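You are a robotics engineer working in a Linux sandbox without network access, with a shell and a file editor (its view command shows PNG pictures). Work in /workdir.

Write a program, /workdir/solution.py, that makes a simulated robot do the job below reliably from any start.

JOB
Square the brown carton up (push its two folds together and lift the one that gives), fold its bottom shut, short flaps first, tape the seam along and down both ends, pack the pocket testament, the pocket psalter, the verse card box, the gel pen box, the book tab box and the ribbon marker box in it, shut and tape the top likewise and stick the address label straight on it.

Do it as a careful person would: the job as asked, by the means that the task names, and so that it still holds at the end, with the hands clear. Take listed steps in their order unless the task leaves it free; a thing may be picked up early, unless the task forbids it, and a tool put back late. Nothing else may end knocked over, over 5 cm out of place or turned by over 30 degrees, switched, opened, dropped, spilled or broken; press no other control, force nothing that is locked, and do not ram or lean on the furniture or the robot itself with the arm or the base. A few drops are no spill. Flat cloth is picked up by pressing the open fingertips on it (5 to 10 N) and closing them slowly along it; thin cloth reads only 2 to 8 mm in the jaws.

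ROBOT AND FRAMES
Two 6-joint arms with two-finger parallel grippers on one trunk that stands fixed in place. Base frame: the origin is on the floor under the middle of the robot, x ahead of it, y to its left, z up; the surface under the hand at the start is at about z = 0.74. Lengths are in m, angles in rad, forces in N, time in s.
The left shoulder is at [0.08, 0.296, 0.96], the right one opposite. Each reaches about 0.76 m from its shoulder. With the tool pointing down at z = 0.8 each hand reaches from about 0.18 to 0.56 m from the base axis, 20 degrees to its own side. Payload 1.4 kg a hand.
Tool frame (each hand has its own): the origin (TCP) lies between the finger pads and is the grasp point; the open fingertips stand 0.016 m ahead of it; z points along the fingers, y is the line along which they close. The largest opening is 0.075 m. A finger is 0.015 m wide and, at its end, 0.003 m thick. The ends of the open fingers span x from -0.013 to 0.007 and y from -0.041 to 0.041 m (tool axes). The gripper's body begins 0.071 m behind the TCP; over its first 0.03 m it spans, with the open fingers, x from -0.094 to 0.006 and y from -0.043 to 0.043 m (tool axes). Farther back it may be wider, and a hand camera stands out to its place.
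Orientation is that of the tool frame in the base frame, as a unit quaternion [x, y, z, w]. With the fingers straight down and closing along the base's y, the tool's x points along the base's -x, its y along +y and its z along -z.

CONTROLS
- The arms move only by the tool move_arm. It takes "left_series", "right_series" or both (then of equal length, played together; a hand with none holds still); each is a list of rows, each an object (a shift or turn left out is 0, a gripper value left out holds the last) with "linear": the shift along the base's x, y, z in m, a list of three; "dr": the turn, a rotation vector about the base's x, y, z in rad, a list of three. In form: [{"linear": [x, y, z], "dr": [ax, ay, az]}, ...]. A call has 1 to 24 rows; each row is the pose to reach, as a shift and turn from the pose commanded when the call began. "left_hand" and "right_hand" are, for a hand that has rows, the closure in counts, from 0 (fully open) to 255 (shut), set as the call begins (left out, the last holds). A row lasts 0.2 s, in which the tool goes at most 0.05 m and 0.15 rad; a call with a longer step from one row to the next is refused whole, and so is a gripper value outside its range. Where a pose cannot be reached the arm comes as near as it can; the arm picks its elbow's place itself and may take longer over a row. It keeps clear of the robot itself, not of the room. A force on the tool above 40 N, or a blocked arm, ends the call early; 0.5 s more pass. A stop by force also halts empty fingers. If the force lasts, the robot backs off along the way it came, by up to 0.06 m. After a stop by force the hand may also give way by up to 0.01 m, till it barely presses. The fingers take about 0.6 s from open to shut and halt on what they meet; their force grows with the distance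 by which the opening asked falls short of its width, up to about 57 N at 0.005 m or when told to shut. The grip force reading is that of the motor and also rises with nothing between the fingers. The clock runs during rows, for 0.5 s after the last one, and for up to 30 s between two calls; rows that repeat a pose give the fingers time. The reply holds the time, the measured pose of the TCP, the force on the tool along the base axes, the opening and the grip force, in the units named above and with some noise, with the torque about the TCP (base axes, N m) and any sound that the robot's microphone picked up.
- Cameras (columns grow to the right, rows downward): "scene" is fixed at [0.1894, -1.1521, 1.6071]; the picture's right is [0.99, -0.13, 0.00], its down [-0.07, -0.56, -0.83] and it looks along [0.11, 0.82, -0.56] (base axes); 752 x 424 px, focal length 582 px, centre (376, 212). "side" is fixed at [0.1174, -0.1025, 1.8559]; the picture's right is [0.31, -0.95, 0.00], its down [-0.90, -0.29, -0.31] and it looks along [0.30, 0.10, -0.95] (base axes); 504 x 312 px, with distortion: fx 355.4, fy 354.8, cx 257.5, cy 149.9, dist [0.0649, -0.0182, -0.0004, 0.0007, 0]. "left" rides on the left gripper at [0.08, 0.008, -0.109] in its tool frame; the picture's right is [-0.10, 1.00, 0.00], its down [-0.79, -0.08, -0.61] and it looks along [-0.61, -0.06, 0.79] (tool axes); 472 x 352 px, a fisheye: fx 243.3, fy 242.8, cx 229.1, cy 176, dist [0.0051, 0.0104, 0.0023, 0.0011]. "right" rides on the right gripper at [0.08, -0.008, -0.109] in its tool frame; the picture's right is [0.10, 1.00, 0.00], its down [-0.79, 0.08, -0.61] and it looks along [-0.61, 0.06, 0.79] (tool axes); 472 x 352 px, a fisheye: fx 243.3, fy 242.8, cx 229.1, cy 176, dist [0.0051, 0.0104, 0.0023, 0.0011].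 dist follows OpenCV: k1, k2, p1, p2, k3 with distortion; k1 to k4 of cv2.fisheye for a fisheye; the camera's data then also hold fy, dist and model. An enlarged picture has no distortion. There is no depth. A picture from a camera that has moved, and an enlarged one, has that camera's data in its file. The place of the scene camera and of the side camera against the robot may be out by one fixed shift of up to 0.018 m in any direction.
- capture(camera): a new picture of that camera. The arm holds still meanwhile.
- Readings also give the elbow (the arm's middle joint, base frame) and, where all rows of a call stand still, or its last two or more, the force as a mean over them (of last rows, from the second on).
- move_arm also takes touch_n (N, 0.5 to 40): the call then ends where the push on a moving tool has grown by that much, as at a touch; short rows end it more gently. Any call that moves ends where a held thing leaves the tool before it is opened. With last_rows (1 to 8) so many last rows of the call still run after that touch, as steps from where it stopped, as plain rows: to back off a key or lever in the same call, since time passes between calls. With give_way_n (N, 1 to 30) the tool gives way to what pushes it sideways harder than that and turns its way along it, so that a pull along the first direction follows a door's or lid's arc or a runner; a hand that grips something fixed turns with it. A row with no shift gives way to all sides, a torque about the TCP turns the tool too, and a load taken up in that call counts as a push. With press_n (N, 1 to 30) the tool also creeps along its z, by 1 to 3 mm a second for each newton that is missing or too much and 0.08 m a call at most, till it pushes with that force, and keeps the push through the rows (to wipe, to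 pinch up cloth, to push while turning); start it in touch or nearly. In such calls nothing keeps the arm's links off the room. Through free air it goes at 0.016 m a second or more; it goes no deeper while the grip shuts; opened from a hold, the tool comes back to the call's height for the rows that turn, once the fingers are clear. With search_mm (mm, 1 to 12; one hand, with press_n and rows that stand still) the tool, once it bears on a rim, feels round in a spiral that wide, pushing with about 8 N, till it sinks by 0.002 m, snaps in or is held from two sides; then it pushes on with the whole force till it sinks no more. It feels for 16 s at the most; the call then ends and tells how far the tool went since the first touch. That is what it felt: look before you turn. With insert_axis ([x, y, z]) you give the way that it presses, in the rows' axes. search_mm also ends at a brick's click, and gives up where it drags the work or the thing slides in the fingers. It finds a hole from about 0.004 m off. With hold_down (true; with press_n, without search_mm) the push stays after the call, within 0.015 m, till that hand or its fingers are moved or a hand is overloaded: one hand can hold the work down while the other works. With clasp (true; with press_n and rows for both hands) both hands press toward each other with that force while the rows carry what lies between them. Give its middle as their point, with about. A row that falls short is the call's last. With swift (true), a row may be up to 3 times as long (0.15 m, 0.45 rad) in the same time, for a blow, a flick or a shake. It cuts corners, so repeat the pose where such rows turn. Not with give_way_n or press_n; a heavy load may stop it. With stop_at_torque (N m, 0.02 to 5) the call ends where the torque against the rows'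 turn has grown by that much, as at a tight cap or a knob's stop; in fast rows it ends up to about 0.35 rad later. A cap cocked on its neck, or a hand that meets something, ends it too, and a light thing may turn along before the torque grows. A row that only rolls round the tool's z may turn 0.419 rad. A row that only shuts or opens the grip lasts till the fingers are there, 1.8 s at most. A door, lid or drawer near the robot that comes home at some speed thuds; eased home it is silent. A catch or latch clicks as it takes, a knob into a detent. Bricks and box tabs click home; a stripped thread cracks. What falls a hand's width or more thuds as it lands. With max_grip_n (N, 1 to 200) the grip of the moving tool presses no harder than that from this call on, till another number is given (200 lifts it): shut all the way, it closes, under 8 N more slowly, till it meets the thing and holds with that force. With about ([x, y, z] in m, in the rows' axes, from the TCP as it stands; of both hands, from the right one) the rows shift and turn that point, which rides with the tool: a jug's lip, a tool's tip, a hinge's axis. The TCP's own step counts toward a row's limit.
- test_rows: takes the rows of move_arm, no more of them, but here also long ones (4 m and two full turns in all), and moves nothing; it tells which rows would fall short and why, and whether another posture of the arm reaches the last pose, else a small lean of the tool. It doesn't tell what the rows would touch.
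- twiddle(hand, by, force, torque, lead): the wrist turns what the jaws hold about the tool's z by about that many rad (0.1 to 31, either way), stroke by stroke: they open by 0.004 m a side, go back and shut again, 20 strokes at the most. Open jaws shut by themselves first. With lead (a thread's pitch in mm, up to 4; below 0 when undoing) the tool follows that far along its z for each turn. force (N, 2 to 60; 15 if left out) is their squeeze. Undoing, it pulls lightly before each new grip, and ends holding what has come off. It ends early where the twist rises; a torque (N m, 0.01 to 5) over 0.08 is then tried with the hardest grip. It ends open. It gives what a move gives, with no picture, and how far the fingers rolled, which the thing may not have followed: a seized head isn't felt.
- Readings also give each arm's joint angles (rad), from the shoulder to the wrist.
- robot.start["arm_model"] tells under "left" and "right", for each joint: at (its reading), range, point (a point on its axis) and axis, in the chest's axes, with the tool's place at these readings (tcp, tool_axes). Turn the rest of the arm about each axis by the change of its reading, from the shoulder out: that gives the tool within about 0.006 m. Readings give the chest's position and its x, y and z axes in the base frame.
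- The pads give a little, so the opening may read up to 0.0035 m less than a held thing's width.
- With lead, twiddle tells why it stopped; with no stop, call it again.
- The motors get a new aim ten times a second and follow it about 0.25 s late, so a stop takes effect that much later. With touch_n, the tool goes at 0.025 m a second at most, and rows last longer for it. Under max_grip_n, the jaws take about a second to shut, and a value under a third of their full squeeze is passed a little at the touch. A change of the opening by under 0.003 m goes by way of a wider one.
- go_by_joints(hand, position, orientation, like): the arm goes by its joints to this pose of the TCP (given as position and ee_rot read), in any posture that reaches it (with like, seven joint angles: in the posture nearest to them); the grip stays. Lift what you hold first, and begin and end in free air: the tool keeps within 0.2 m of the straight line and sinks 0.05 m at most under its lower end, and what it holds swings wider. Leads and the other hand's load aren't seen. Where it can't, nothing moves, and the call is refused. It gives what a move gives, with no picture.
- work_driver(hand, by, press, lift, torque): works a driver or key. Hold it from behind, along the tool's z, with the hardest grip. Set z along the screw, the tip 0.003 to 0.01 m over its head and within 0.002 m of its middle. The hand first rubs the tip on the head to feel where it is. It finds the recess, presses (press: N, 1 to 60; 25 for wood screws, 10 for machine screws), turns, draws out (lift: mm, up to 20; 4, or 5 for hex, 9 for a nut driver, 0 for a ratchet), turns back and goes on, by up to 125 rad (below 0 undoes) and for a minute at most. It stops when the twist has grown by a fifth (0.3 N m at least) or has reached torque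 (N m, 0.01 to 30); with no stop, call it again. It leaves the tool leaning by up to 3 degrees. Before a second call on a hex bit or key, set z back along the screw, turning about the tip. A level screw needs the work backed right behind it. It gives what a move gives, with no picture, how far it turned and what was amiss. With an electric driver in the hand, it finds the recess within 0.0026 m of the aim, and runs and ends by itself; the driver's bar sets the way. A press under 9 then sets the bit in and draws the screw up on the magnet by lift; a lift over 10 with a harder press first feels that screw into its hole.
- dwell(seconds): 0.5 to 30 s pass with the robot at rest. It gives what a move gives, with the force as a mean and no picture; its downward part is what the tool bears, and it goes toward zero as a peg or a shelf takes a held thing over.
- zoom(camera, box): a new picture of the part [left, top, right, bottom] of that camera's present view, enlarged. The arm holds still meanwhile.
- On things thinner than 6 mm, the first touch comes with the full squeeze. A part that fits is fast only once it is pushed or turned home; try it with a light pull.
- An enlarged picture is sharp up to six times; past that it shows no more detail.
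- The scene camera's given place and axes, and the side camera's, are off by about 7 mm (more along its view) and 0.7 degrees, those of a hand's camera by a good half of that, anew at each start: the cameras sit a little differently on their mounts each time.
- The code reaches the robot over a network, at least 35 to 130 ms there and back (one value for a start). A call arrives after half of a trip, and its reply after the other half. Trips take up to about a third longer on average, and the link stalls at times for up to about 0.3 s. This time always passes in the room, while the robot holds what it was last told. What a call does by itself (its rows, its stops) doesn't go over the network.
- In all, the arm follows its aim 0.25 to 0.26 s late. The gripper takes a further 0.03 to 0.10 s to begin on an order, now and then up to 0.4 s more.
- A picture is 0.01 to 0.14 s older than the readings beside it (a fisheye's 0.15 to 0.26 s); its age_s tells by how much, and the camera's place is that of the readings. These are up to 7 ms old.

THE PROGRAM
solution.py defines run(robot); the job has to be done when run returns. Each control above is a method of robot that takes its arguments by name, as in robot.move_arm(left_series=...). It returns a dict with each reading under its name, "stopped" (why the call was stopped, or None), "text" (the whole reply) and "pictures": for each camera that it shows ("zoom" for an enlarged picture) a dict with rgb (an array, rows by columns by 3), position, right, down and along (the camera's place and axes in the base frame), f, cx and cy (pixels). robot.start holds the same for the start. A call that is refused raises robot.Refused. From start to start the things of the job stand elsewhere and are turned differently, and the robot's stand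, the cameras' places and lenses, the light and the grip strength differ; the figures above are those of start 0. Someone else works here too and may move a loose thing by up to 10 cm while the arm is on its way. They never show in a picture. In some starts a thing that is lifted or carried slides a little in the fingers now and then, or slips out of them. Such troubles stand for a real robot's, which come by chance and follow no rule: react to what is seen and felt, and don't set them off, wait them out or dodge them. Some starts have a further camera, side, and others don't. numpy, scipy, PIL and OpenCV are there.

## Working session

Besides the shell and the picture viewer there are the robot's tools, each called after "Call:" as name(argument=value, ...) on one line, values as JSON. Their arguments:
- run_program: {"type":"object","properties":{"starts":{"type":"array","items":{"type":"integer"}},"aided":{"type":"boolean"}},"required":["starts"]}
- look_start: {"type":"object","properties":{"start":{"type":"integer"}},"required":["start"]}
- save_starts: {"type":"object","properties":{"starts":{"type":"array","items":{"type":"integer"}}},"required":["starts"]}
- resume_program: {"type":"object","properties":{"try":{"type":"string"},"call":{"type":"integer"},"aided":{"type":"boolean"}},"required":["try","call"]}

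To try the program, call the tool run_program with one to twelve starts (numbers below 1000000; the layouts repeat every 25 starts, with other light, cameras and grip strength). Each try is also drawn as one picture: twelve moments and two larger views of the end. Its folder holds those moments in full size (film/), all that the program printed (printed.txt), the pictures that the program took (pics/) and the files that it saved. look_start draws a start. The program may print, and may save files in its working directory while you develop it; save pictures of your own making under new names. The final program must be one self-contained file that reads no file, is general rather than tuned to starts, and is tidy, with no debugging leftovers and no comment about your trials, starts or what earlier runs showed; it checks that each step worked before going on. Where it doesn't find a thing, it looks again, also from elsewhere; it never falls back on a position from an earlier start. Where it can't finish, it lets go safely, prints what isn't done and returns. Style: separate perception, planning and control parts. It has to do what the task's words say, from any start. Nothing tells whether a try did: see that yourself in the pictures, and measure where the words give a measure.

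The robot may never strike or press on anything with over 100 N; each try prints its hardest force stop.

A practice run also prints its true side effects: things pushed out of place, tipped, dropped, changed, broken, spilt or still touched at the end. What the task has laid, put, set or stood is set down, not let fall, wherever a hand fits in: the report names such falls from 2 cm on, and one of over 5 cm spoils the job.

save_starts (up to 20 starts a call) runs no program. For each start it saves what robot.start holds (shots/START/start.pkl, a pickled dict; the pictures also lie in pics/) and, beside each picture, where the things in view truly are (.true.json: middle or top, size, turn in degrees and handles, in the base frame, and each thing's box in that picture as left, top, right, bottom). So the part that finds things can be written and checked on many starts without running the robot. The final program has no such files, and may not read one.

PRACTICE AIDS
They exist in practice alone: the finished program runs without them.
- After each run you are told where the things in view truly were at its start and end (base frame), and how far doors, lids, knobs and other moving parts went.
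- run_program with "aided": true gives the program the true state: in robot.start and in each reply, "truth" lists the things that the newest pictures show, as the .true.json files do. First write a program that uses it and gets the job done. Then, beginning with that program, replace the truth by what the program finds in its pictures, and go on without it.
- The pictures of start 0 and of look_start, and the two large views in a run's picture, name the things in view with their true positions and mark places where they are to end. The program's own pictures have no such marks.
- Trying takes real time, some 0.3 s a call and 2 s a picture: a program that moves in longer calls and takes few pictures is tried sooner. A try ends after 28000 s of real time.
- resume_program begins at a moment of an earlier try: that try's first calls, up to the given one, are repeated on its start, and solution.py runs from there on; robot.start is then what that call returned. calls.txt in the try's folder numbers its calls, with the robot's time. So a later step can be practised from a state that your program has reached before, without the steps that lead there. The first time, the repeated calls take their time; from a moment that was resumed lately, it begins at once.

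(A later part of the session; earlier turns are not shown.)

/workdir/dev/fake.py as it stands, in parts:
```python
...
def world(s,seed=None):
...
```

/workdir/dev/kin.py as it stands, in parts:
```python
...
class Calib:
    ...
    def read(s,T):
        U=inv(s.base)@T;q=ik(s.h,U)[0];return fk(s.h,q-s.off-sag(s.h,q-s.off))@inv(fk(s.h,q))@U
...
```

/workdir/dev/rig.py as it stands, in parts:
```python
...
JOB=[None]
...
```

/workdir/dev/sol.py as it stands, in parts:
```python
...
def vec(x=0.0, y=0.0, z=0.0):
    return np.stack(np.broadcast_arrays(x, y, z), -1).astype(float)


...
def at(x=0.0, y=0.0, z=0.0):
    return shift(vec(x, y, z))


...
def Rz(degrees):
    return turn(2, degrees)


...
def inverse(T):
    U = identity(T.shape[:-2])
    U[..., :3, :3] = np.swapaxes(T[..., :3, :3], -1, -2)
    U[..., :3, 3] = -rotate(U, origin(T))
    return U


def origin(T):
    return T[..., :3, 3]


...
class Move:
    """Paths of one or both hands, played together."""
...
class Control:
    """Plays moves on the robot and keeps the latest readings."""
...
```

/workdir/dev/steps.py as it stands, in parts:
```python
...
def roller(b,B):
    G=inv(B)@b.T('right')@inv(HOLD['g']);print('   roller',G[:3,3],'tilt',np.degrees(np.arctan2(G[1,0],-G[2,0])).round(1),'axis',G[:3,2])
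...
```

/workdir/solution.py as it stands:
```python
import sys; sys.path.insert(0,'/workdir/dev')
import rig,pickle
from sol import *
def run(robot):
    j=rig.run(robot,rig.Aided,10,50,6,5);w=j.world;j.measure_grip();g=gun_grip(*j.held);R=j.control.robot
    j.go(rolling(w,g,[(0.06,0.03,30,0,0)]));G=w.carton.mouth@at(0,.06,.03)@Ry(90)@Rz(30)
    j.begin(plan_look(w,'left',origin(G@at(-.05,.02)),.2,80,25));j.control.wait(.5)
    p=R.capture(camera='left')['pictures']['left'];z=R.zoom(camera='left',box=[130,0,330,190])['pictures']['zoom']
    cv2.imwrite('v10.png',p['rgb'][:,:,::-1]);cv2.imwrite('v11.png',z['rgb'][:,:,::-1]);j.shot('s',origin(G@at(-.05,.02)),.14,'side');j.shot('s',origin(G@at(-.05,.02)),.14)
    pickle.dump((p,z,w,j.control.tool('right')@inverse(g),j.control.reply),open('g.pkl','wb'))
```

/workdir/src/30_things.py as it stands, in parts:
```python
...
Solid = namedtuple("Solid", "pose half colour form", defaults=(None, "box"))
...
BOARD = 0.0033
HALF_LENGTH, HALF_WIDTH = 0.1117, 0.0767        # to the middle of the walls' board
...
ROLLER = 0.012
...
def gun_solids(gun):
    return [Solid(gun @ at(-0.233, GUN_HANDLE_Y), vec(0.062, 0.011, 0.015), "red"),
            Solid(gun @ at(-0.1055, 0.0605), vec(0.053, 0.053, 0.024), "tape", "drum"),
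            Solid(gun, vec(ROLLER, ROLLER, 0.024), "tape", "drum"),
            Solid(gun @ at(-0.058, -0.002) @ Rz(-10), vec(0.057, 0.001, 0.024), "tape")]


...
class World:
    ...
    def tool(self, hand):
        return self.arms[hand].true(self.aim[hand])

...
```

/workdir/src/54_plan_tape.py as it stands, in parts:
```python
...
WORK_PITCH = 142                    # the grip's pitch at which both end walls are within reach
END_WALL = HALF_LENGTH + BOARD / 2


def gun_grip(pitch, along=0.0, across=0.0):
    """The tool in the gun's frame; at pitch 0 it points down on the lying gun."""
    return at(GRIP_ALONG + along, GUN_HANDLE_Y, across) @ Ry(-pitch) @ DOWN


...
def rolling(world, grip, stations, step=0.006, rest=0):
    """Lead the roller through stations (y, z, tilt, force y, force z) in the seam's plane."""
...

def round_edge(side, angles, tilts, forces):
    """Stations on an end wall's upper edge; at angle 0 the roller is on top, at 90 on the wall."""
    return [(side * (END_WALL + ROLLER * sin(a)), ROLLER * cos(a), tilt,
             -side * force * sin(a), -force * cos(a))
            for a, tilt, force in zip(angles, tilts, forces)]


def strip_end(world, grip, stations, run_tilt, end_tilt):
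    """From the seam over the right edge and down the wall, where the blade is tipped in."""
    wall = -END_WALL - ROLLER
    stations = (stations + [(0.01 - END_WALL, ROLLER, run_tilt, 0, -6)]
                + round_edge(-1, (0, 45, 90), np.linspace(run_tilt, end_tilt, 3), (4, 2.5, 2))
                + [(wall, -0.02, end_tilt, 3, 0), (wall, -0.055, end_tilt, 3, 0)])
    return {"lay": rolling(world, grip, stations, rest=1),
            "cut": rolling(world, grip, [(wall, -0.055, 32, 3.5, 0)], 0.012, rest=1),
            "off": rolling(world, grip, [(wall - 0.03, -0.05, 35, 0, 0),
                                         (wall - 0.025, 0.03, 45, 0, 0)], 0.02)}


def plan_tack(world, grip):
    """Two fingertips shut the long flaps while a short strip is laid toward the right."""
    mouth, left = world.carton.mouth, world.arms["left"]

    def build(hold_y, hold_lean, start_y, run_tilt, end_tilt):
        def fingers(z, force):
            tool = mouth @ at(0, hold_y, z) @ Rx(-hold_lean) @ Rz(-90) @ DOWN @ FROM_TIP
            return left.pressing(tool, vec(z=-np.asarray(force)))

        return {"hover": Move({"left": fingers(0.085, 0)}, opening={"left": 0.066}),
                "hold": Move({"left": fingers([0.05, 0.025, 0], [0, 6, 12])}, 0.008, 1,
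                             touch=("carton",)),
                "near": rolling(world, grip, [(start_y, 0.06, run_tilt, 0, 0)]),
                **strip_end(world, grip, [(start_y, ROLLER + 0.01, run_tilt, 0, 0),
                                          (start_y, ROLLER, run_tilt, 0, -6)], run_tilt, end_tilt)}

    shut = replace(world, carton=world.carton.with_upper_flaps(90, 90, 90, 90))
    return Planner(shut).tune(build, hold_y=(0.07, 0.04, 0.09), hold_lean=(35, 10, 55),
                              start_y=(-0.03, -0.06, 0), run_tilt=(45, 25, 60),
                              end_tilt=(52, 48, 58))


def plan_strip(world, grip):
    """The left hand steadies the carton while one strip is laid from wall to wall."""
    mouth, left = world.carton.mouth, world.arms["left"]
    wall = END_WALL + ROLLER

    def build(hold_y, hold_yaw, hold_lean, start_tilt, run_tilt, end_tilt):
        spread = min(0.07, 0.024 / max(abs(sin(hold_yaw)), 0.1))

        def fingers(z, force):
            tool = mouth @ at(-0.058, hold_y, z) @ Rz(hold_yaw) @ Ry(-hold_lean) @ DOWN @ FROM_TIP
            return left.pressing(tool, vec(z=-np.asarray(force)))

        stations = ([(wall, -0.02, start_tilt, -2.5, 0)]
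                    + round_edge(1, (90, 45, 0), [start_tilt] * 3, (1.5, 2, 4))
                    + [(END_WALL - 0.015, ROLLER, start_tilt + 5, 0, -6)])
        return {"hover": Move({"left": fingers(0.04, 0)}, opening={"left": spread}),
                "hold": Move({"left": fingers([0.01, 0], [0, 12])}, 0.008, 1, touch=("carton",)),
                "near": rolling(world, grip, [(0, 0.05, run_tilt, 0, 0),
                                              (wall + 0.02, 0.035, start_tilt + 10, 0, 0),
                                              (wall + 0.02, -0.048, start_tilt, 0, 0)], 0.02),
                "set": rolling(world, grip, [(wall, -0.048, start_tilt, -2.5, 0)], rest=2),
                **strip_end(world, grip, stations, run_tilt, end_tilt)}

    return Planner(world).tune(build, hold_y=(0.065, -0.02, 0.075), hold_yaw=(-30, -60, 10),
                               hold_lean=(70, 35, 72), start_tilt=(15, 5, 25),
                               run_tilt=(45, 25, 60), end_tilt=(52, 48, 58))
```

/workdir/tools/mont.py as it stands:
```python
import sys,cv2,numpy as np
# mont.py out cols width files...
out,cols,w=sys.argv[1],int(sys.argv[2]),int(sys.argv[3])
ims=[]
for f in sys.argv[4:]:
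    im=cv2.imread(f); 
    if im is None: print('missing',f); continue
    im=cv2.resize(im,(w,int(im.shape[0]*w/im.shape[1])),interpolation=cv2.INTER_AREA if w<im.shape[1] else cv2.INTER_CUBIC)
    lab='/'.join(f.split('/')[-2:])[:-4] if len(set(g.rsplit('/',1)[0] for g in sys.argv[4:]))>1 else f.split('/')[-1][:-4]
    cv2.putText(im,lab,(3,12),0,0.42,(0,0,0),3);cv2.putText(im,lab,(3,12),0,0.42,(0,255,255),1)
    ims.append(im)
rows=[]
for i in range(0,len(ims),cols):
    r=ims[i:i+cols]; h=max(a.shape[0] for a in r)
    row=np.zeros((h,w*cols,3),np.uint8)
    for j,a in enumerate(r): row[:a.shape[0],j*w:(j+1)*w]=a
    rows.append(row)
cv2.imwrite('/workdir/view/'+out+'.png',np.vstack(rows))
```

```bash
cd /workdir; cat src/70_job.py dev/rig.py; for t in build dry log py sol v; do echo "--$t"; cat tools/$t; done; cat dev/dry.py dev/fake.py
```

```text
# ======================================================================================
# The job
# ======================================================================================

LEAST_ROOM = -0.7       # the covering balls are this much more cautious than need be
SWIVEL_GRIP = 12
GUN_STANDBY = np.array([-0.75, -0.35, -0.35, 0.55, 0.0, 0.0])


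class Job:
    def __init__(self, robot):
        self.world = World()
        self.control = Control(robot, self.world)
        self.zone = None
        self.gun_home = None
        self.held = None
        self.label_grip = None

    def steps(self):
        taping = [("take the tape gun", self.take_gun), ("tack the seam", self.tack),
                  ("tape the seam", self.tape), ("put the tape gun back", self.put_gun)]
        goods = [(f"pack the {names[layer]}", partial(self.pack, x, names, layer))
                 for layer in range(3) for x, names in PILES]
        return [("find the things", self.survey), ("square the carton", self.square),
                ("stand it bottom up", self.tumble), ("fold the bottom", self.fold), *taping,
                ("lay it down", self.tumble), ("stand it upright", self.tumble), *goods,
                ("fold the top", self.fold), *taping,
                ("peel the label", self.peel), ("stick the label on", self.stick)]

    # ---- moving about ----

    def go(self, move):
        """Bring the hands to the poses of a move, one after the other, through free air."""
        world, waiting = self.world, list(move.paths)
        for attempts_left in (2, 1, 0):
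            for hand in list(waiting):
                opening = {h: width for h, width in move.opening.items() if h == hand}
                try:
                    way = Planner(world).route(hand, path(move.paths[hand])[0], opening.get(hand, 0))
                except Setback:
                    if attempts_left:
                        continue
                    raise
                self.control.play(Move({hand: way}, 0.048, opening=opening))
                waiting.remove(hand)

    def begin(self, plan):
        """Go to the start of a manoeuvre; gives its other moves."""
        if plan.room < LEAST_ROOM:
            raise Setback("there is no room for the hands")
        moves = dict(plan.moves)
        self.go(moves.pop("hover"))
        return moves

    def stand_back(self):
        """Take both hands away from the carton, the empty ones facing it."""
        world = self.world
        for hand in HANDS:
            if hand == "right" and self.held is not None:
                self.go(Move({hand: world.arms[hand].tool(GUN_STANDBY)}))
            else:
                self.begin(plan_look(world, hand, origin(world.carton.middle), 0.42, 48))

    # ---- the carton ----

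    def square(self):
        world, control = self.world, self.control
        control.play(*self.begin(plan_crack(world)).values())
        self.find_carton(replace(world.carton, wall=23))
        plan = plan_raise(world)
        control.play(*plan.moves.values())
        x, y, _ = origin(world.carton.ground)
        world.carton = Carton(on_table(x, y - plan.values["slide"]), wall=85)
        self.stand_back()
        self.find_carton(world.carton)

    def tumble(self):
        world = self.world
        plan = plan_tumble(world, self.zone)
        self.control.play(*self.begin(plan).values())
        ground = on_table(*(plan.values[key] for key in ("x", "y", "yaw")))
        world.carton = replace(world.carton, ground=ground, tumbles=world.carton.tumbles + 1, wall=90)
        self.stand_back()
        self.find_carton(world.carton)

    def fold(self):
        world = self.world
        moves = self.begin(plan_flaps(world))
        self.control.play(*moves.values())
        world.carton = world.carton.with_upper_flaps(48, 48, 86, 86)
        self.stand_back()
        self.find_carton(world.carton)

    # ---- the tape ----

    def take_gun(self):
        world, control = self.world, self.control
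        self.find_gun()
        moves = self.begin(plan_take_gun(world))
        control.play(moves["lower"])
        control.grip("right", SWIVEL_GRIP)
        world.gun = None
        control.play(moves["swivel"])
        control.grip("right")
        self.held = (WORK_PITCH - 6, 0.0, 0.0)
        world.load["right"] = gun_solids(inverse(gun_grip(*self.held)))
        control.play(moves["lift"])
        self.measure_grip()

    def tack(self):
        world, control = self.world, self.control
        plan = plan_tack(world, gun_grip(*self.held))
        moves = self.begin(plan)
        control.play(moves.pop("hold"))
        world.carton = world.carton.with_upper_flaps(90, 90, 90, 90)
        self.go(moves.pop("near"))
        control.play(*moves.values(), plan.moves["hover"])
        self.stand_back()
        self.find_carton(world.carton)

    def tape(self):
        world, control = self.world, self.control
        self.measure_grip()
        plan = plan_strip(world, gun_grip(*self.held))
        moves = self.begin(plan)
        control.play(moves.pop("hold"))
        self.go(moves["near"])
        control.play(*moves.values(), plan.moves["hover"])
        self.stand_back()
        self.find_carton(world.carton)

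    def put_gun(self):
        world, control = self.world, self.control
        self.measure_grip()
        moves = self.begin(plan_put_gun(world, self.gun_home, self.held))
        control.play(moves["land"])
        control.grip("right", SWIVEL_GRIP)
        control.play(moves["swivel"])
        control.release("right", 0.05)
        world.gun, self.held = self.gun_home, None
        control.play(moves["free"])

    # ---- the goods and the label ----

    def pack(self, pile_x, names, layer):
        world, control, name = self.world, self.control, names[layer]
        self.find_item(name)
        plan = plan_pick(world, name)
        moves = self.begin(plan)
        control.play(moves["lower"])
        control.grip("left", 20)
        grip = inverse(world.items.pop(name)) @ moves["lower"].paths["left"]
        world.load["left"] = item_solids(name, inverse(grip))
        control.play(Move(plan.moves["hover"].paths))
        height = sum(ITEMS[below][2] for below in names[:layer])
        moves = self.begin(plan_stow(world, name, grip, pile_x, height))
        control.play(moves["enter"], moves["land"])
        control.release("left", moves["free"].opening["left"])
        control.play(moves["free"])

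    def peel(self):
        world, control = self.world, self.control
        self.find_label()
        plan = plan_peel(world)
        moves = self.begin(plan)
        control.play(moves["enter"])
        control.grip("right", 20)
        control.play(moves["peel"])
        self.label_grip = plan.values

    def stick(self):
        self.control.play(*self.begin(plan_label(self.world, **self.label_grip)).values())
        self.stand_back()
"""dev wrapper: call counting, snapshots, logging, truth-backed perception"""
import sys;sys.path.insert(0,'/workdir/dev')
import sol,pickle,glob,time,traceback
from sol import *
from fake import explain,fmt
class Proxy:
    def __init__(s,robot,n=0):
        s.r=robot;s.n=n;s.start=robot.start;s.Refused=robot.Refused;s.truth={};s.seen={};s.note(robot.start)
        if 'left_position' not in s.start: s.start=s.dwell(seconds=.5)
    def note(s,r):
        if r.get('truth'): s.seen={t['name']:t for t in r['truth']};s.truth.update(s.seen)
    def __getattr__(s,k):
        def f(**kw):
            r=getattr(s.r,k)(**kw);s.n+=1;s.note(r);return r
        return f
    def state(s,only=None):
        o=[]
        for n,t in sorted(s.seen.items()):
            if 'now' in t:
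                if abs(t['now'])>2.5 and 'back wall' not in n and 'right wall' not in n:o.append(''.join(a[0] for a in n.split()[2:4])+f"={t['now']:.0f}")
            elif n in('brown carton','red tape gun',only):o.append(f"{n.split()[-1]}{t['centre']} y{t['yaw']} t{t['tilt']}")
        return ' '.join(o)
NAMES={};OPT=dict(shots=(),verbose=True)
_tune=Planner.tune
def tune(self,build,*a,**k):
    t=time.time();p=_tune(self,build,*a,**k);n=build.__qualname__.split('.')[0][5:]
    for key,m in p.moves.items(): m.label=f'{n}.{key}'
    if p.room<.9 or (n!='look' and OPT['verbose']): print(f' plan {n} {p.room:.2f} {time.time()-t:.1f}s',fmt(p.values),explain(self,p.moves,min(.9,p.room+.1)))
    return p
Planner.tune=tune
_play=Control.play
def play(self,*moves,**o):
    heard=[]
    for m in moves:
        lab=getattr(m,'label',None);self.ROWS=OPT.get('trace',{}).get(lab,24)
        try:_play(self,m,**o)
        finally:
            heard+=self.heard
            if (lab or o or self.heard) and OPT['verbose']:
                s=''
                for h in m.paths:
                    e=origin(self.tool(h))-origin(path(m.paths[h])[-1]);s+=f" {h[0]}:e{np.round(e*1e3).astype(int)} F{np.round(self.reply[h+'_ft_force']).astype(int)}"+(f" w={self.width(h)}" if o else '')
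                print(f"  #{self.robot.n} {self.reply['time']:.0f}s {lab}{s}",''.join(h[0] for h in self.heard).upper(),'|',self.robot.state(OPT.get('item')))
            self.heard=heard
        if lab in OPT['shots']: JOB[0].shot(lab)
        if lab in OPT.get('side_shots',()): JOB[0].shot(lab,cam='side')
Control.play=play
_send=Control.send
def send(self,rows,o):
    _send(self,rows,o)
    if self.ROWS<24:
        print('     .',*[f"{h[0]}:e{np.round((origin(self.reading(h))-origin(rows[h][-1]))*1e3).astype(int)} F{np.round(self.reply[h+'_ft_force']).astype(int)}" for h in rows],''.join(h[0] for h in self.heard).upper(),self.robot.state(OPT.get('item')))
        if OPT.get('film'):JOB[0].shot('t')
Control.send=send
JOB=[None]
class Dev(Job):
    k=0
    def shot(s,name,X=None,r=.25,cam=None):
        cam=cam or OPT.get('cam','scene');R=s.control.robot
        if cam=='side' and 'side' not in OPT: OPT['side']=R.capture(camera='side')['pictures']['side']
        p=s.scene_data if cam=='scene' else OPT['side'];H,W=p['rgb'].shape[:2];X=origin(s.world.carton.mouth) if X is None else X
        c=(X-p['position'])@np.c_[p['right'],p['down'],p['along']];u=np.array([p['cx'],p['cy']])+p['f']*c[:2]/c[2];r=r*p['f']/c[2]
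        z=R.zoom(camera=cam,box=[int(max(0,u[0]-r)),int(max(0,u[1]-r*.8)),int(min(W-1,u[0]+r)),int(min(H-1,u[1]+r*.8))])['pictures']['zoom']
        s.k+=1;cv2.imwrite(f'v{s.k:02d}_{name}.png',z['rgb'][:,:,::-1]);return z
class Aided(Dev):
    def keep(s,name,cams):
        R=s.control.robot;P={c:(s.shot(name,origin(s.world.carton.middle),cam=c) if c=='scene' else R.capture(camera=c)['pictures'][c]) for c in cams}
        pickle.dump((P,R.truth,s.world,s.control.reply),open(f'look_{R.n:03d}_{name}.pkl','wb'))
    def survey(s):
        w=s.world;t=s.control.robot.truth;c=t['brown carton']
        w.arms={h:Arm(h,x) for h,x in pickle.load(open(f'/workdir/dev/cal{s.start}.pkl','rb')).items()}
        w.carton=Carton(on_table(*c['centre'][:2],c['yaw']+90));w.fixed=fixed_solids(w.carton)
        w.items={n:on_table(*t[n]['centre'][:2],t[n]['yaw']+90) for n in ITEMS}
        l=t['address label'];w.feeder=shift(l['centre'])@Rz(l['yaw']+90)
        x,y,_=origin(w.carton.ground);s.zone=(x-.06,x+.05,y-.12,y-.01)
        w.gun=at(l['centre'][0]+.1415,l['centre'][1]+.14-.0505,.769);s.find_gun();s.gun_home=w.gun
    def find_gun(s):
        w=s.world;R=s.control.robot;R.truth.pop('red tape gun',None)
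        for tilt,sw in((20,0),(30,30),(30,-30)):
            s.begin(plan_look(w,'right',origin(w.gun@at(-.14,.05)),.33,tilt,sw));s.control.wait(.5);s.keep('gun',['right'])
            if 'red tape gun' in R.truth:break
        t=R.truth['red tape gun'];w.gun=shift(t['centre'])@Rz(t['yaw'])@at(.1415,-.0505)
    def find_carton(s,c):
        R=s.control.robot;s.control.wait(.5);s.keep('carton',['left','right','scene']);t=R.truth['brown carton'];yaw=(t['yaw']+180)%180-90
        g=on_table(*t['centre'][:2],yaw)@at([0,1,0,-1][c.tumbles]*HALF_WIDTH)
        s.world.carton=replace(c,ground=g,wall=R.truth['brown carton left wall']['now']);print('  carton',origin(g)[:2],yaw,'off',((origin(g)-origin(c.ground))[:2]*1e3).round(),round(yaw-heading(c.ground)),R.state())
    def find_item(s,n):
        w=s.world;OPT['item']=n;s.begin(plan_look(w,'left',origin(w.items[n]),.3,25));s.control.wait(.5);s.keep('item',['left'])
        t=s.control.robot.truth[n];w.items[n]=on_table(*t['centre'][:2],t['yaw']+90)
    def find_label(s):
        w=s.world;s.begin(plan_look(w,'right',origin(w.feeder),.25,20));s.control.wait(.5);s.keep('label',['right'])
    def measure_grip(s):
        R=s.control.robot;w=s.world;T=s.control.tool('right');R.truth.pop('red tape gun',None)
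        s.shot('grip',origin(T@inverse(gun_grip(*s.held))@at(-.14,.05)))
        if 'red tape gun' not in R.truth: s.keep('grip',['left','right'])
        if 'red tape gun' not in R.truth: print('  no gun truth');return
        t=R.truth['red tape gun']
        def res(x):
            G=T@inverse(at(0,x[3])@gun_grip(*x[:3]))
            return np.r_[(origin(G@at(-.1415,.0505))-t['centre'])/.001,(np.degrees(np.arccos(abs(G[2,2])))-t['tilt'])/.4,((heading(G)-t['yaw']+180)%360-180)*np.hypot(*G[:2,0])/.3,np.array(x[1:])/[.01,.01,.001]]
        r=least_squares(res,[*s.held,0],x_scale=[1,.001,.001,.001]);print('  grip',r.x,r.fun.round(1));s.held=tuple(r.x[:3]);w.load['right']=gun_solids(inverse(gun_grip(*s.held)))
def run(robot,cls,start=None,src=None,step=0,upto=99,**opt):
    OPT.update(opt);R=Proxy(robot);sys.stdout=open('log.txt','w',buffering=1)
    job=JOB[0]=cls(R);job.start=start
    if src:
        n,truth,st=pickle.load(open(glob.glob(f'/workdir/runs/{src:03d}_start{start}*/snap{step:02d}.pkl')[0],'rb'))
        R.n+=n;R.truth={**truth,**R.truth};job.world.__dict__.update(st.pop('world').__dict__);job.__dict__.update(st);job.k=0
    else: job.scene_data=robot.start['pictures']['scene']
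    S=job.steps()
    for i in range(step,len(S)+1):
        pickle.dump((R.n,R.truth,{k:v for k,v in job.__dict__.items() if k not in('control','eyes')}),open(f'snap{i:02d}.pkl','wb'))
        print(f'== step {i} call {R.n}',S[i][0] if i<len(S) else 'end')
        if i>upto or i==len(S):
            if OPT.get('end'):job.shot('end',cam=OPT['end'])
            break
        try:S[i][1]()
        except Exception: print(traceback.format_exc()[-700:]);job.shot('fail');break
    return job
--build
#!/bin/bash
# build [out]: joins src/*.py into one file
out=${1:-/workdir/dev/sol.py}; first=1; : > $out.tmp
for f in /workdir/src/*.py; do [ $first = 1 ] || printf '\n\n' >> $out.tmp; first=0; cat $f >> $out.tmp; done; mv $out.tmp $out
--dry
OMP_NUM_THREADS=1 python3 /workdir/dev/dry.py
--log
#!/bin/bash
# log [pattern] [run]: the dev log of the last (or given) run
d=${2:+$(ls -d /workdir/runs/${2}_*)}; d=${d:-$(ls -d /workdir/runs/* | sort -V | tail -1)}
grep -E "${1:-.}" $d/log.txt | sed 's/  */ /g; s/\[ /[/g; s/, /,/g' | cut -c1-${W:-170}
--py
#!/bin/bash
# py script [args]: rebuilds dev/sol.py and runs a dev script against it
/workdir/tools/build; OMP_NUM_THREADS=1 OPENBLAS_NUM_THREADS=1 PYTHONPATH=$PYTHONPATH:/workdir/dev exec python3 "$@"
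--sol
#!/bin/bash
# sol 'args': writes a dev solution.py and rebuilds
/workdir/tools/build; printf "import sys; sys.path.insert(0,'/workdir/dev')\nimport rig\ndef run(robot): rig.run(robot,$1)\n" > /workdir/solution.py
--v
#!/bin/bash
# v cols width [glob] [run] : montage of the pictures saved by a run
d=${4:+$(ls -d /workdir/runs/${4}_*)}; d=${d:-$(ls -d /workdir/runs/* | sort -V | tail -1)}
python3 /workdir/tools/mont.py a $1 $2 $(eval ls $d/${3:-v*}.png)
"""plays solution.py (a rig script) on an echoing robot"""
import sys,os,importlib.util;sys.path.insert(0,'/workdir/dev');os.makedirs('/tmp/dry',exist_ok=True);os.chdir('/tmp/dry')
import rig,pickle,lay
from sol import *
class Echo:
    Refused=RuntimeError
    def __init__(s): s.start=pickle.load(open('/workdir/shots/10/start.pkl','rb'));s.t=0
    def rep(s,aim={}):
        w=rig.JOB[0].world;r=dict(s.start,stopped=None,text='',time=s.t)
        for h in HANDS:
            T=aim.get(h,w.aim[h]);r[h+'_position']=origin(T);r[h+'_ee_rot']=Rotation.from_matrix(T[:3,:3]).as_quat();r[h+'_gripper_width']=max(.022,w.opening[h])
        return r
    def dwell(s,seconds): return s.rep()
    def move_arm(s,**k):
        w=rig.JOB[0].world;a={}
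        for h in HANDS:
            if h+'_series' in k:
                r=k[h+'_series'][-1];T=twist([0,0,0]+r['dr'])@w.aim[h];T[:3,3]=origin(w.aim[h])+r['linear'];a[h]=T;n=len(k[h+'_series'])
        s.t+=.5+.2*n;return s.rep(a)
A=rig.Aided;rig.Dev.shot=A.keep=A.find_gun=A.measure_grip=lambda *a,**k:None
A.find_carton=lambda s,c,*a,**k:setattr(s.world,'carton',c)
exec(open('/workdir/solution.py').read());run(Echo());sys.stdout=sys.__stdout__
print(''.join(l[:200].rstrip()+'\n' for l in open('log.txt') if not l.startswith(('  #','     .','=='))))
"""worlds built from the saved truth, for offline planning"""
import sys;sys.path.insert(0,'/workdir/dev')
from sol import *
import lay,pickle,time
np.set_printoptions(precision=3,suppress=True,linewidth=200)
PARKQ={'left':np.array([.3,-.4,.2,1.2,0,0]),'right':np.array([-.3,-.4,.2,1.2,0,0])}
def world(s,seed=None):
    t=lay.truth(s);w=World();c=t['brown carton']
    if seed is not None:
        r=np.random.default_rng(seed);w.arms={h:Arm(h,r.normal(0,.8,18)*Arm.ERROR_SPREAD) for h in HANDS}
    w.carton=Carton(on_table(*c['centre'][:2],c['yaw']+90));w.fixed=fixed_solids(w.carton)
    w.items={n:on_table(*t[n]['centre'][:2],t[n]['yaw']+90) for n in ITEMS}
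    l=t['address label'];w.feeder=shift(l['centre'])@Rz(l['yaw']+90)
    w.gun=at(l['centre'][0]+.1415,l['centre'][1]+.14-.0505,.769)
    for h in HANDS:w.aim[h]=w.arms[h].frames(PARKQ[h])[-1]
    return w
def explain(P,moves,lim=.95,n_=2):
    tools,opening=dict(P.tools),dict(P.world.opening);o=[]
    for n,m in moves.items():
        opening.update(m.opening);r=P.rooms(m,tools,opening)
        names=[h[0]+'.'+k for h in HANDS if h in m.paths for k in('joint','free','work','self')]+['arms']
        for k,a in zip(names,r):
            if a.min()<lim:
                x=''
                if 'joint' in k: h='left' if k[0]=='l' else 'right';x=np.degrees(P.world.arms[h].posture(path(m.paths[h])[a.argmin()])[0]).round().astype(int)
                o.append(f'{n}:{k}[{a.argmin()}]={a.min():.2f}{x}')
        tools.update({h:path(p)[-1] for h,p in m.paths.items()})
    return ' '.join(o[:n_])
def fmt(v): return ' '.join(f'{k}={x:.3g}' for k,x in v.items())
```

```bash
cd /workdir; cat solution.py; ls runs | tail -5; ls runs/051*; tools/log . 051 | head -70; ls view
```

```text
import sys; sys.path.insert(0,'/workdir/dev')
import rig,pickle
from sol import *
def run(robot):
    j=rig.run(robot,rig.Aided,10,50,6,5);w=j.world;j.measure_grip();g=gun_grip(*j.held);R=j.control.robot
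    j.go(rolling(w,g,[(0.06,0.03,30,0,0)]));G=w.carton.mouth@at(0,.06,.03)@Ry(90)@Rz(30)
    j.begin(plan_look(w,'left',origin(G@at(-.05,.02)),.2,80,25));j.control.wait(.5)
    p=R.capture(camera='left')['pictures']['left'];z=R.zoom(camera='left',box=[130,0,330,190])['pictures']['zoom']
    cv2.imwrite('v10.png',p['rgb'][:,:,::-1]);cv2.imwrite('v11.png',z['rgb'][:,:,::-1]);j.shot('s',origin(G@at(-.05,.02)),.14,'side');j.shot('s',origin(G@at(-.05,.02)),.14)
    pickle.dump((p,z,w,j.control.tool('right')@inverse(g),j.control.reply),open('g.pkl','wb'))
047_start10
048_start10
049_start10
050_start10
051_start10
calls.txt
film
film.png
g.pkl
log.txt
pics
printed.txt
snap06.pkl
solution.py
v01_grip.png
v02_s.png
v03_s.png
v10.png
v11.png
== step 6 call 103 tape the seam
 grip [148.943 0.006 -0.009 -0. ] [-0.4 -0.3 -0.1 -0. -0.3 0.6 -0.9 -0.5]
a.png
b.png
```

```bash
cd /workdir; python3 tools/mont.py a 2 1400 runs/051_start10/v10.png runs/051_start10/v11.png runs/051_start10/v02_s.png runs/051_start10/v03_s.png; W=200 tools/log . 050 | head -60
```

```text
== step 5 call 83 tack the seam
 plan tack 1.12 0.0s hold_y=0.07 hold_lean=35 start_y=-0.03 run_tilt=45 end_tilt=52 
 #85 219s tack.hold l:e[4 -13 17] F[-2 3 19] | carton[0.318,-0.055,0.866] y-98.0 t90 bb=90 fb=90 lb=90 lw=91 rb=90 gun[0.516,-0.35,0.931] y0.0 t71
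 . r:e[-5 -4 -19] F[2 -1 -1] carton[0.318,-0.055,0.866] y-98.0 t90 bb=90 fb=90 lb=90 lw=91 rb=90 gun[0.378,-0.16,1.081] y82.0 t89
 . r:e[-1 3 -1] F[3 -2 3] R carton[0.318,-0.055,0.866] y-98.0 t90 bb=90 fb=90 lb=90 lw=91 rb=90 gun[0.376,-0.158,1.067] y82.0 t90
 . r:e[2 4 6] F[0 3 -3] RR carton[0.318,-0.055,0.866] y-98.0 t90 bb=90 fb=90 lb=90 lw=91 rb=90 gun[0.372,-0.178,1.066] y83.0 t90
 . r:e[1 4 4] F[-2 4 -3] RRR carton[0.318,-0.055,0.866] y-98.0 t90 bb=90 fb=90 lb=90 lw=91 rb=90 gun[0.368,-0.212,1.066] y83.0 t90
 . r:e[-2 -6 -9] F[1 1 -1] RRRR carton[0.319,-0.055,0.866] y-98.0 t90 bb=90 fb=90 lb=90 lw=91 rb=90 gun[0.362,-0.253,1.055] y82.0 t90
 . r:e[1 -8 -6] F[0 -1 1] RRRR carton[0.319,-0.055,0.866] y-98.0 t90 bb=90 fb=90 lb=90 lw=91 rb=90 gun[0.356,-0.263,1.049] y83.0 t90
 . r:e[12 -15 16] F[-4 -14 14] RRRR carton[0.319,-0.055,0.866] y-98.0 t90 bb=90 fb=90 lb=90 lw=91 rb=90 gun[0.371,-0.27,1.046] y79.0 t85
 . r:e[15 -16 26] F[-3 -15 18] RRRR carton[0.32,-0.055,0.866] y-98.0 t90 bb=90 fb=90 lb=90 lw=92 rb=92 gun[0.376,-0.27,1.044] y78.0 t85
 #94 236s tack.lay r:e[15 -16 26] F[-3 -15 18] RRRR | carton[0.32,-0.055,0.866] y-98.0 t90 bb=90 fb=90 lb=90 lw=92 rb=92 gun[0.376,-0.27,1.044] y78.0 t85
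 #95 238s tack.cut r:e[18 -15 27] F[-2 -6 4] | carton[0.321,-0.055,0.866] y-98.0 t90 bb=90 fb=90 lb=91 lw=92 rb=93 gun[0.402,-0.219,1.07] y68.0 t80
 #96 240s tack.off r:e[0 -6 -8] F[-2 4 -8] | carton[0.32,-0.055,0.866] y-98.0 t90 bb=90 fb=90 lb=91 lw=92 rb=93 gun[0.358,-0.28,1.086] y84.0 t91
 #97 242s tack.hover l:e[-1 2 0] F[1 -1 0] | carton[0.319,-0.055,0.866] y-98.0 t90 bb=90 fb=90 lb=91 lw=92 rb=93 gun[0.358,-0.281,1.086] y84.0 t91
 #99 248s None r:e[1 -1 -29] F[1 1 -1] S | carton[0.319,-0.055,0.866] y-98.0 t90 bb=90 fb=90 lb=91 lw=92 rb=93 gun[0.348,-0.551,1.296] y-41.0 t57
 carton [0.395 -0.066] -8.0 off [0. 1.] 1 carton[0.319,-0.055,0.866] y-98.0 t90 bb=90 fb=90 lb=91 lw=92 rb=93 gun[0.348,-0.551,1.296] y-41.0 t57
== step 6 call 103 tape the seam
 grip [148.943 0.006 -0.009 -0. ] [-0.3 -0.3 -0.1 -0. -0.3 0.6 -0.9 -0.4]
 plan strip 0.93 3.6s hold_y=0.075 hold_yaw=-53.1 hold_lean=72 start_tilt=20.1 run_tilt=44.7 end_tilt=52 
 #106 262s strip.hold l:e[23 -20 48] F[-3 1 13] | carton[0.322,-0.056,0.866] y-98.0 t90 bb=90 fb=90 lb=91 lw=92 rb=92 gun[0.347,-0.551,1.296] y-41.0 t57
 #108 270s strip.near r:e[-8 -7 -16] F[2 1 -2] | carton[0.322,-0.056,0.866] y-98.0 t90 bb=90 fb=90 lb=91 lw=92 rb=92 gun[0.411,0.077,1.023] y82.0 t90
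 #109 273s strip.set r:e[-5 10 -7] F[2 8 -2] | carton[0.322,-0.056,0.866] y-98.0 t90 bb=90 fb=90 lb=91 lw=92 rb=92 gun[0.408,0.062,1.023] y81.0 t89
 #115 293s strip.lay r:e[3 -9 -5] F[-2 0 -3] RRRRRR | carton[0.329,-0.049,0.866] y-96.0 t90 bb=90 fb=90 lb=91 lw=92 rb=92 gun[0.362,-0.262,1.002] y83.0 t89
 #116 295s strip.cut r:e[-3 -11 -13] F[2 -5 -4] S | carton[0.329,-0.049,0.866] y-96.0 t90 bb=90 fb=90 lb=91 lw=92 rb=92 gun[0.373,-0.217,1.019] y82.0 t89
 #117 297s strip.off r:e[-1 -7 -9] F[1 1 -3] | carton[0.329,-0.049,0.866] y-96.0 t90 bb=90 fb=90 lb=91 lw=92 rb=92 gun[0.365,-0.282,1.085] y81.0 t89
 #118 298s strip.hover l:e[0 2 -2] F[-2 1 -2] | carton[0.324,-0.048,0.866] y-96.0 t90 bb=90 fb=90 lb=91 lw=92 rb=92 gun[0.365,-0.282,1.085] y81.0 t89
 carton [0.4 -0.056] -6.0 off [5. 10.] 2 carton[0.324,-0.048,0.866] y-96.0 t90 bb=90 fb=90 lb=91 lw=92 rb=92 gun[0.349,-0.551,1.298] y-42.0 t57
== step 7 call 125 put the tape gun back
 grip [149.045 0.006 -0.01 0.001] [0.3 0.4 -0.1 -0.2 1.3 0.6 -1. 0.5]
 plan put_gun 3.06 0.0s pitch=20 rear=62 slide=0 
 #128 317s put_gun.land r:e[-2 0 -6] F[-4 0 0] | carton[0.324,-0.048,0.866] y-96.0 t90 fb=90 lb=91 lw=92 rb=92 gun[0.53,-0.353,0.883] y-2.0 t63
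 #129 318s None r:e[-2 -1 -6] F[-2 2 1] w=0.0223 | carton[0.324,-0.048,0.866] y-96.0 t90 fb=90 lb=91 lw=92 rb=92 gun[0.53,-0.353,0.883] y-2.0 t63
 #131 327s put_gun.swivel r:e[14 -2 7] F[-4 -1 16] | carton[0.324,-0.048,0.866] y-96.0 t90 fb=90 lb=91 lw=92 gun[0.449,-0.354,0.773] y1.0 t6
 #132 328s None r:e[3 1 1] F[1 -2 2] w=0.0501 | carton[0.324,-0.048,0.866] y-96.0 t90 fb=90 lb=91 lw=92 gun[0.448,-0.358,0.769] y1.0 t0
 #133 329s put_gun.free r:e[2 1 -1] F[0 0 -3] | carton[0.324,-0.048,0.866] y-96.0 t90 fb=90 lb=91 rb=92 gun[0.448,-0.358,0.769] y1.0 t0
== step 8 call 133 lay it down
 plan tumble 1.23 0.6s x=0.38 y=-0.019 yaw=-1.54 height=-0.00539 left_dip=24.3 right_dip=28.4 left_cone=35.9 right_cone=32.1 cone_gain=6.79 
 #137 346s tumble.near l:e[-3 0 0] F[-3 1 4] r:e[-1 1 1] F[0 -2 3] | carton[0.324,-0.048,0.866] y-96.0 t90 fb=90 lb=91 lw=92 rb=92
 #138 348s tumble.clasp l:e[9 7 -2] F[2 12 3] r:e[4 -4 -1] F[-1 -13 2] | carton[0.327,-0.049,0.866] y-97.0 t90 fb=90 lb=91 lw=92 rb=92
 #140 355s tumble.turn l:e[-4 10 -12] F[-5 7 2] r:e[-2 -6 -7] F[-6 -8 1] | carton[0.376,-0.016,0.904] y-90.0 t176 bb=90 fb=90 lb=90 lw=92 rb=90
 #141 357s tumble.land l:e[-2 7 2] F[-5 15 10] r:e[-6 -7 -3] F[-7 -14 7] | carton[0.376,-0.023,0.895] y-91.0 t180 bb=90 fb=90 lb=90 lw=92 rb=90
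 #142 358s tumble.free l:e[-1 0 0] F[0 -1 -3] r:e[1 0 -1] F[-1 2 -1] | carton[0.376,-0.023,0.895] y-91.0 t180 bb=90 fb=90 lb=90 lw=92 rb=90
 carton [0.376 -0.023] -1.0 off [-4. -4.] 1 carton[0.376,-0.023,0.895] y-91.0 t180 fb=90 lb=90 lw=92 rb=90
== step 9 call 150 stand it upright
```

View /workdir/view/a.png

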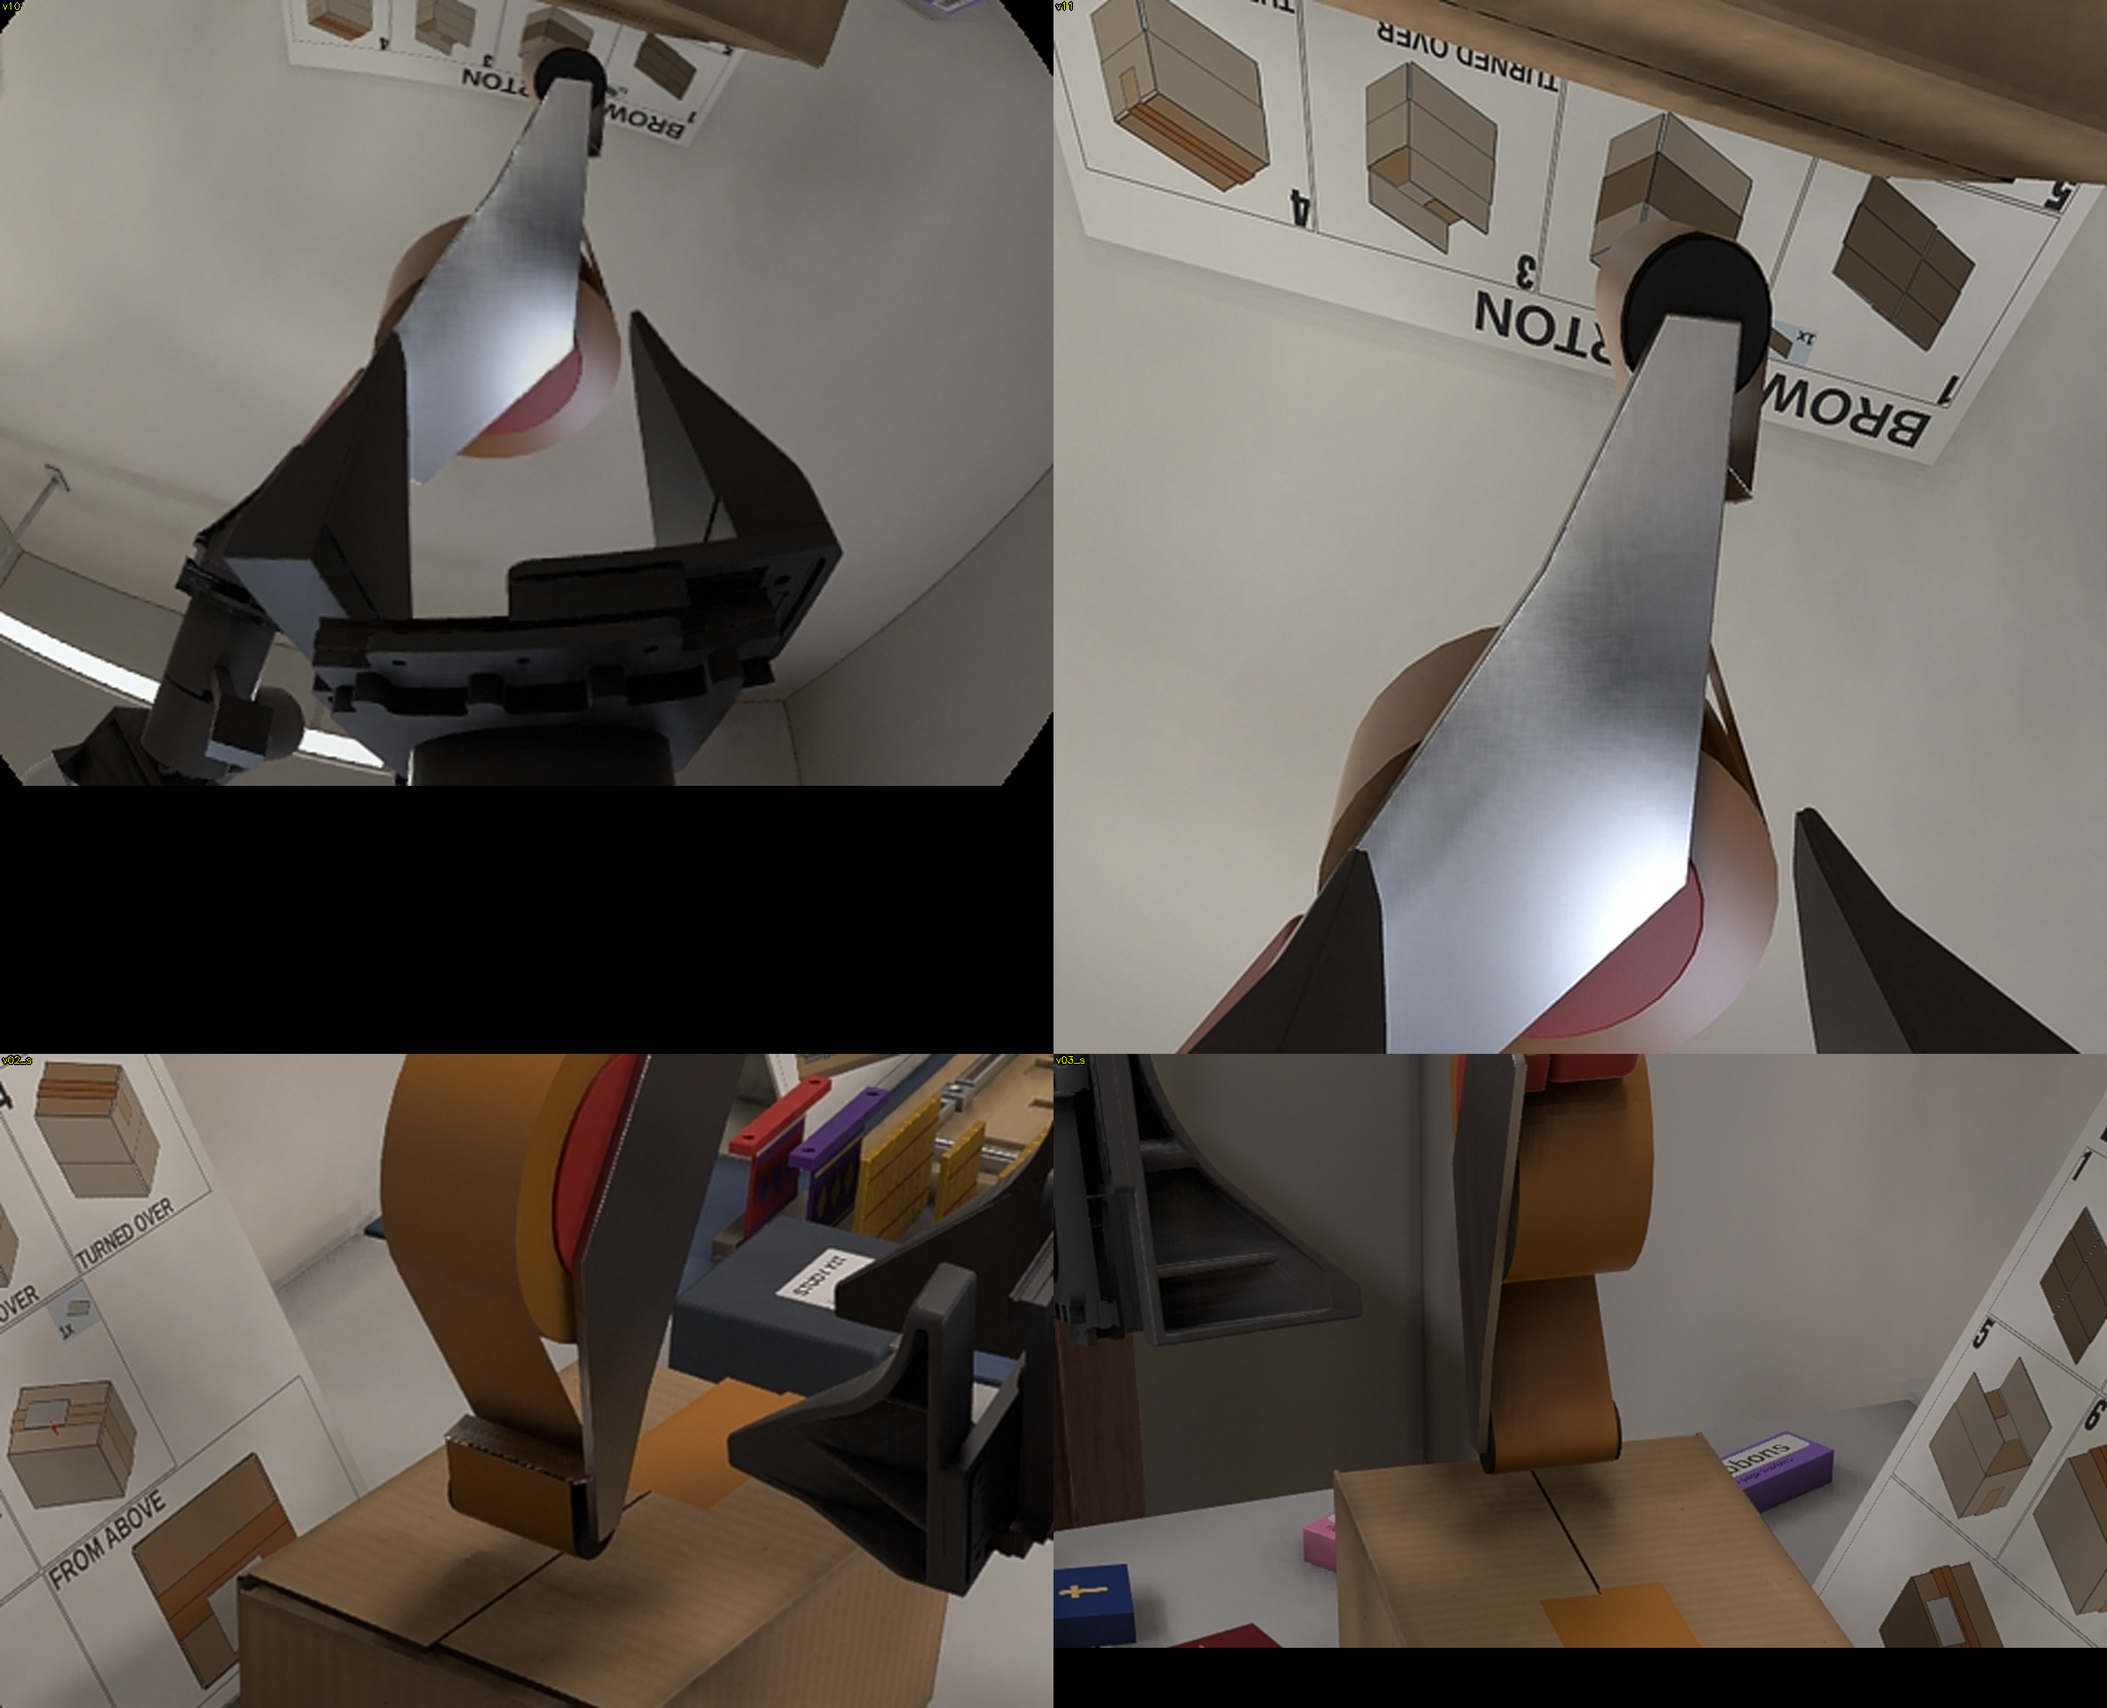

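```bash
cd /workdir; python3 - <<'E'
import re
p='src/54_plan_tape.py';s=open(p).read()
a=s.index('def round_edge');b=s.index('def plan_tack')
s=s[:a]+'''def strip_end(world, grip, stations, run_tilt, end_tilt):
    """Along the seam, clear round the right edge and down the wall, where the blade is tipped in."""
    wall = -END_WALL - ROLLER
    lead = partial(rolling, world, grip)
    return {"lay": lead(stations + [(0.005 - END_WALL, ROLLER, run_tilt, 0, -6),
                                    (wall, ROLLER, end_tilt, 0, -2)]),
            "round": lead([(wall - 0.016, ROLLER - 0.004, end_tilt, 0, 0),
                           (wall - 0.014, -0.016, end_tilt, 0, 0)], 0.008),
            "meet": lead([(wall, -0.016, end_tilt, WALL_PUSH, 0)], rest=1),
            "down": lead([(wall, -0.055, end_tilt, WALL_PUSH, 0)], rest=1),
            "cut": lead([(wall, -0.058, 32, WALL_PUSH, 0)], 0.012, rest=1),
            "off": lead([(wall - 0.03, -0.05, 35, 0, 0), (wall - 0.025, 0.03, 45, 0, 0)], 0.02)}


'''+s[b:]
s=s.replace("END_WALL = HALF_LENGTH + BOARD / 2\n","END_WALL = HALF_LENGTH + BOARD / 2\nWALL_PUSH = 4.5\n")
s=s.replace("[0, 6, 12]","[0, 6, 16]").replace("[0.01, 0], [0, 12]","[0.01, 0], [0, 16]")
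a=s.index('        stations = ([(wall, -0.02');b=s.index('        return {"hover": Move({"left": fingers(0.04')
s=s[:a]+'''        stations = [(END_WALL - 0.002, ROLLER, start_tilt + 5, 0, -4),
                    (END_WALL - 0.02, ROLLER, start_tilt + 12, 0, -6)]
'''+s[b:]
s=s.replace('''                "set": rolling(world, grip, [(wall, -0.048, start_tilt, -2.5, 0)], rest=2),
''','''                "set": rolling(world, grip, [(wall, -0.048, start_tilt, -3.5, 0)], rest=2),
                "up": rolling(world, grip, [(wall, -0.012, start_tilt, -3.5, 0)]),
                "crest": rolling(world, grip, [(wall, 0.002, start_tilt, -1, 0),
                                               (wall - 0.004, ROLLER + 0.004, start_tilt, 0, 0)]),
''').replace("start_tilt=(15, 5, 25)","start_tilt=(10, 5, 13)")
open(p,'w').write(s)
p='src/30_things.py';s=open(p).read()
s=s.replace('Solid(gun @ at(-0.058, -0.002) @ Rz(-10), vec(0.057, 0.001, 0.024), "tape")]','Solid(gun @ at(-0.036, 0.04) @ Rz(-62), vec(0.052, 0.001, 0.024), "tape")]')
open(p,'w').write(s)
p='dev/rig.py';s=open(p).read()
s=s.replace("_play=Control.play\n",'''def roller(c):
    j=JOB[0]
    if j.held is None:return ''
    G=c.tool('right')@inverse(gun_grip(*j.held));M=inverse(j.world.carton.mouth)@G;t=c.robot.seen.get('red tape gun')
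    return f" ROLL{np.round(origin(M)*1e3).astype(int)} t{np.degrees(np.arctan2(M[1,0],-M[2,0])):.0f}"+(f" d{np.round((t['centre']-origin(G@at(-.1415,.0505)))*1e3).astype(int)}" if t else '')
_play=Control.play
''').replace('''{lab}{s}",''','''{lab}{s}{roller(self)}",''').replace("for h in rows],''","for h in rows],roller(self),''")
s=s.replace("""elif n in('brown carton','red tape gun',only):""","""elif n in('brown carton',only) or (n=='red tape gun' and JOB[0].held is None):""")
s=s.replace("if abs(t['now'])>2.5 and","if min(abs(t['now']),abs(t['now']-90))>2.5 and")
open(p,'w').write(s)
E
tools/sol "rig.Aided,10,49,5,6,trace={'tack.meet':3,'tack.down':3,'strip.set':4,'strip.up':3,'strip.crest':3},shots=('tack.off','strip.off'),side_shots=('strip.set','strip.off')"; tools/dry
```

```text
 plan tack 1.13 0.0s hold_y=0.07 hold_lean=35 start_y=-0.03 run_tilt=45 end_tilt=52
 plan strip 0.56 6.0s hold_y=0.075 hold_yaw=-56.5 hold_lean=72 start_tilt=13 run_tilt=45 end_tilt=52.1 crest:r.joint[1]=0.56[ 55  31 -58  74  43  53]
```

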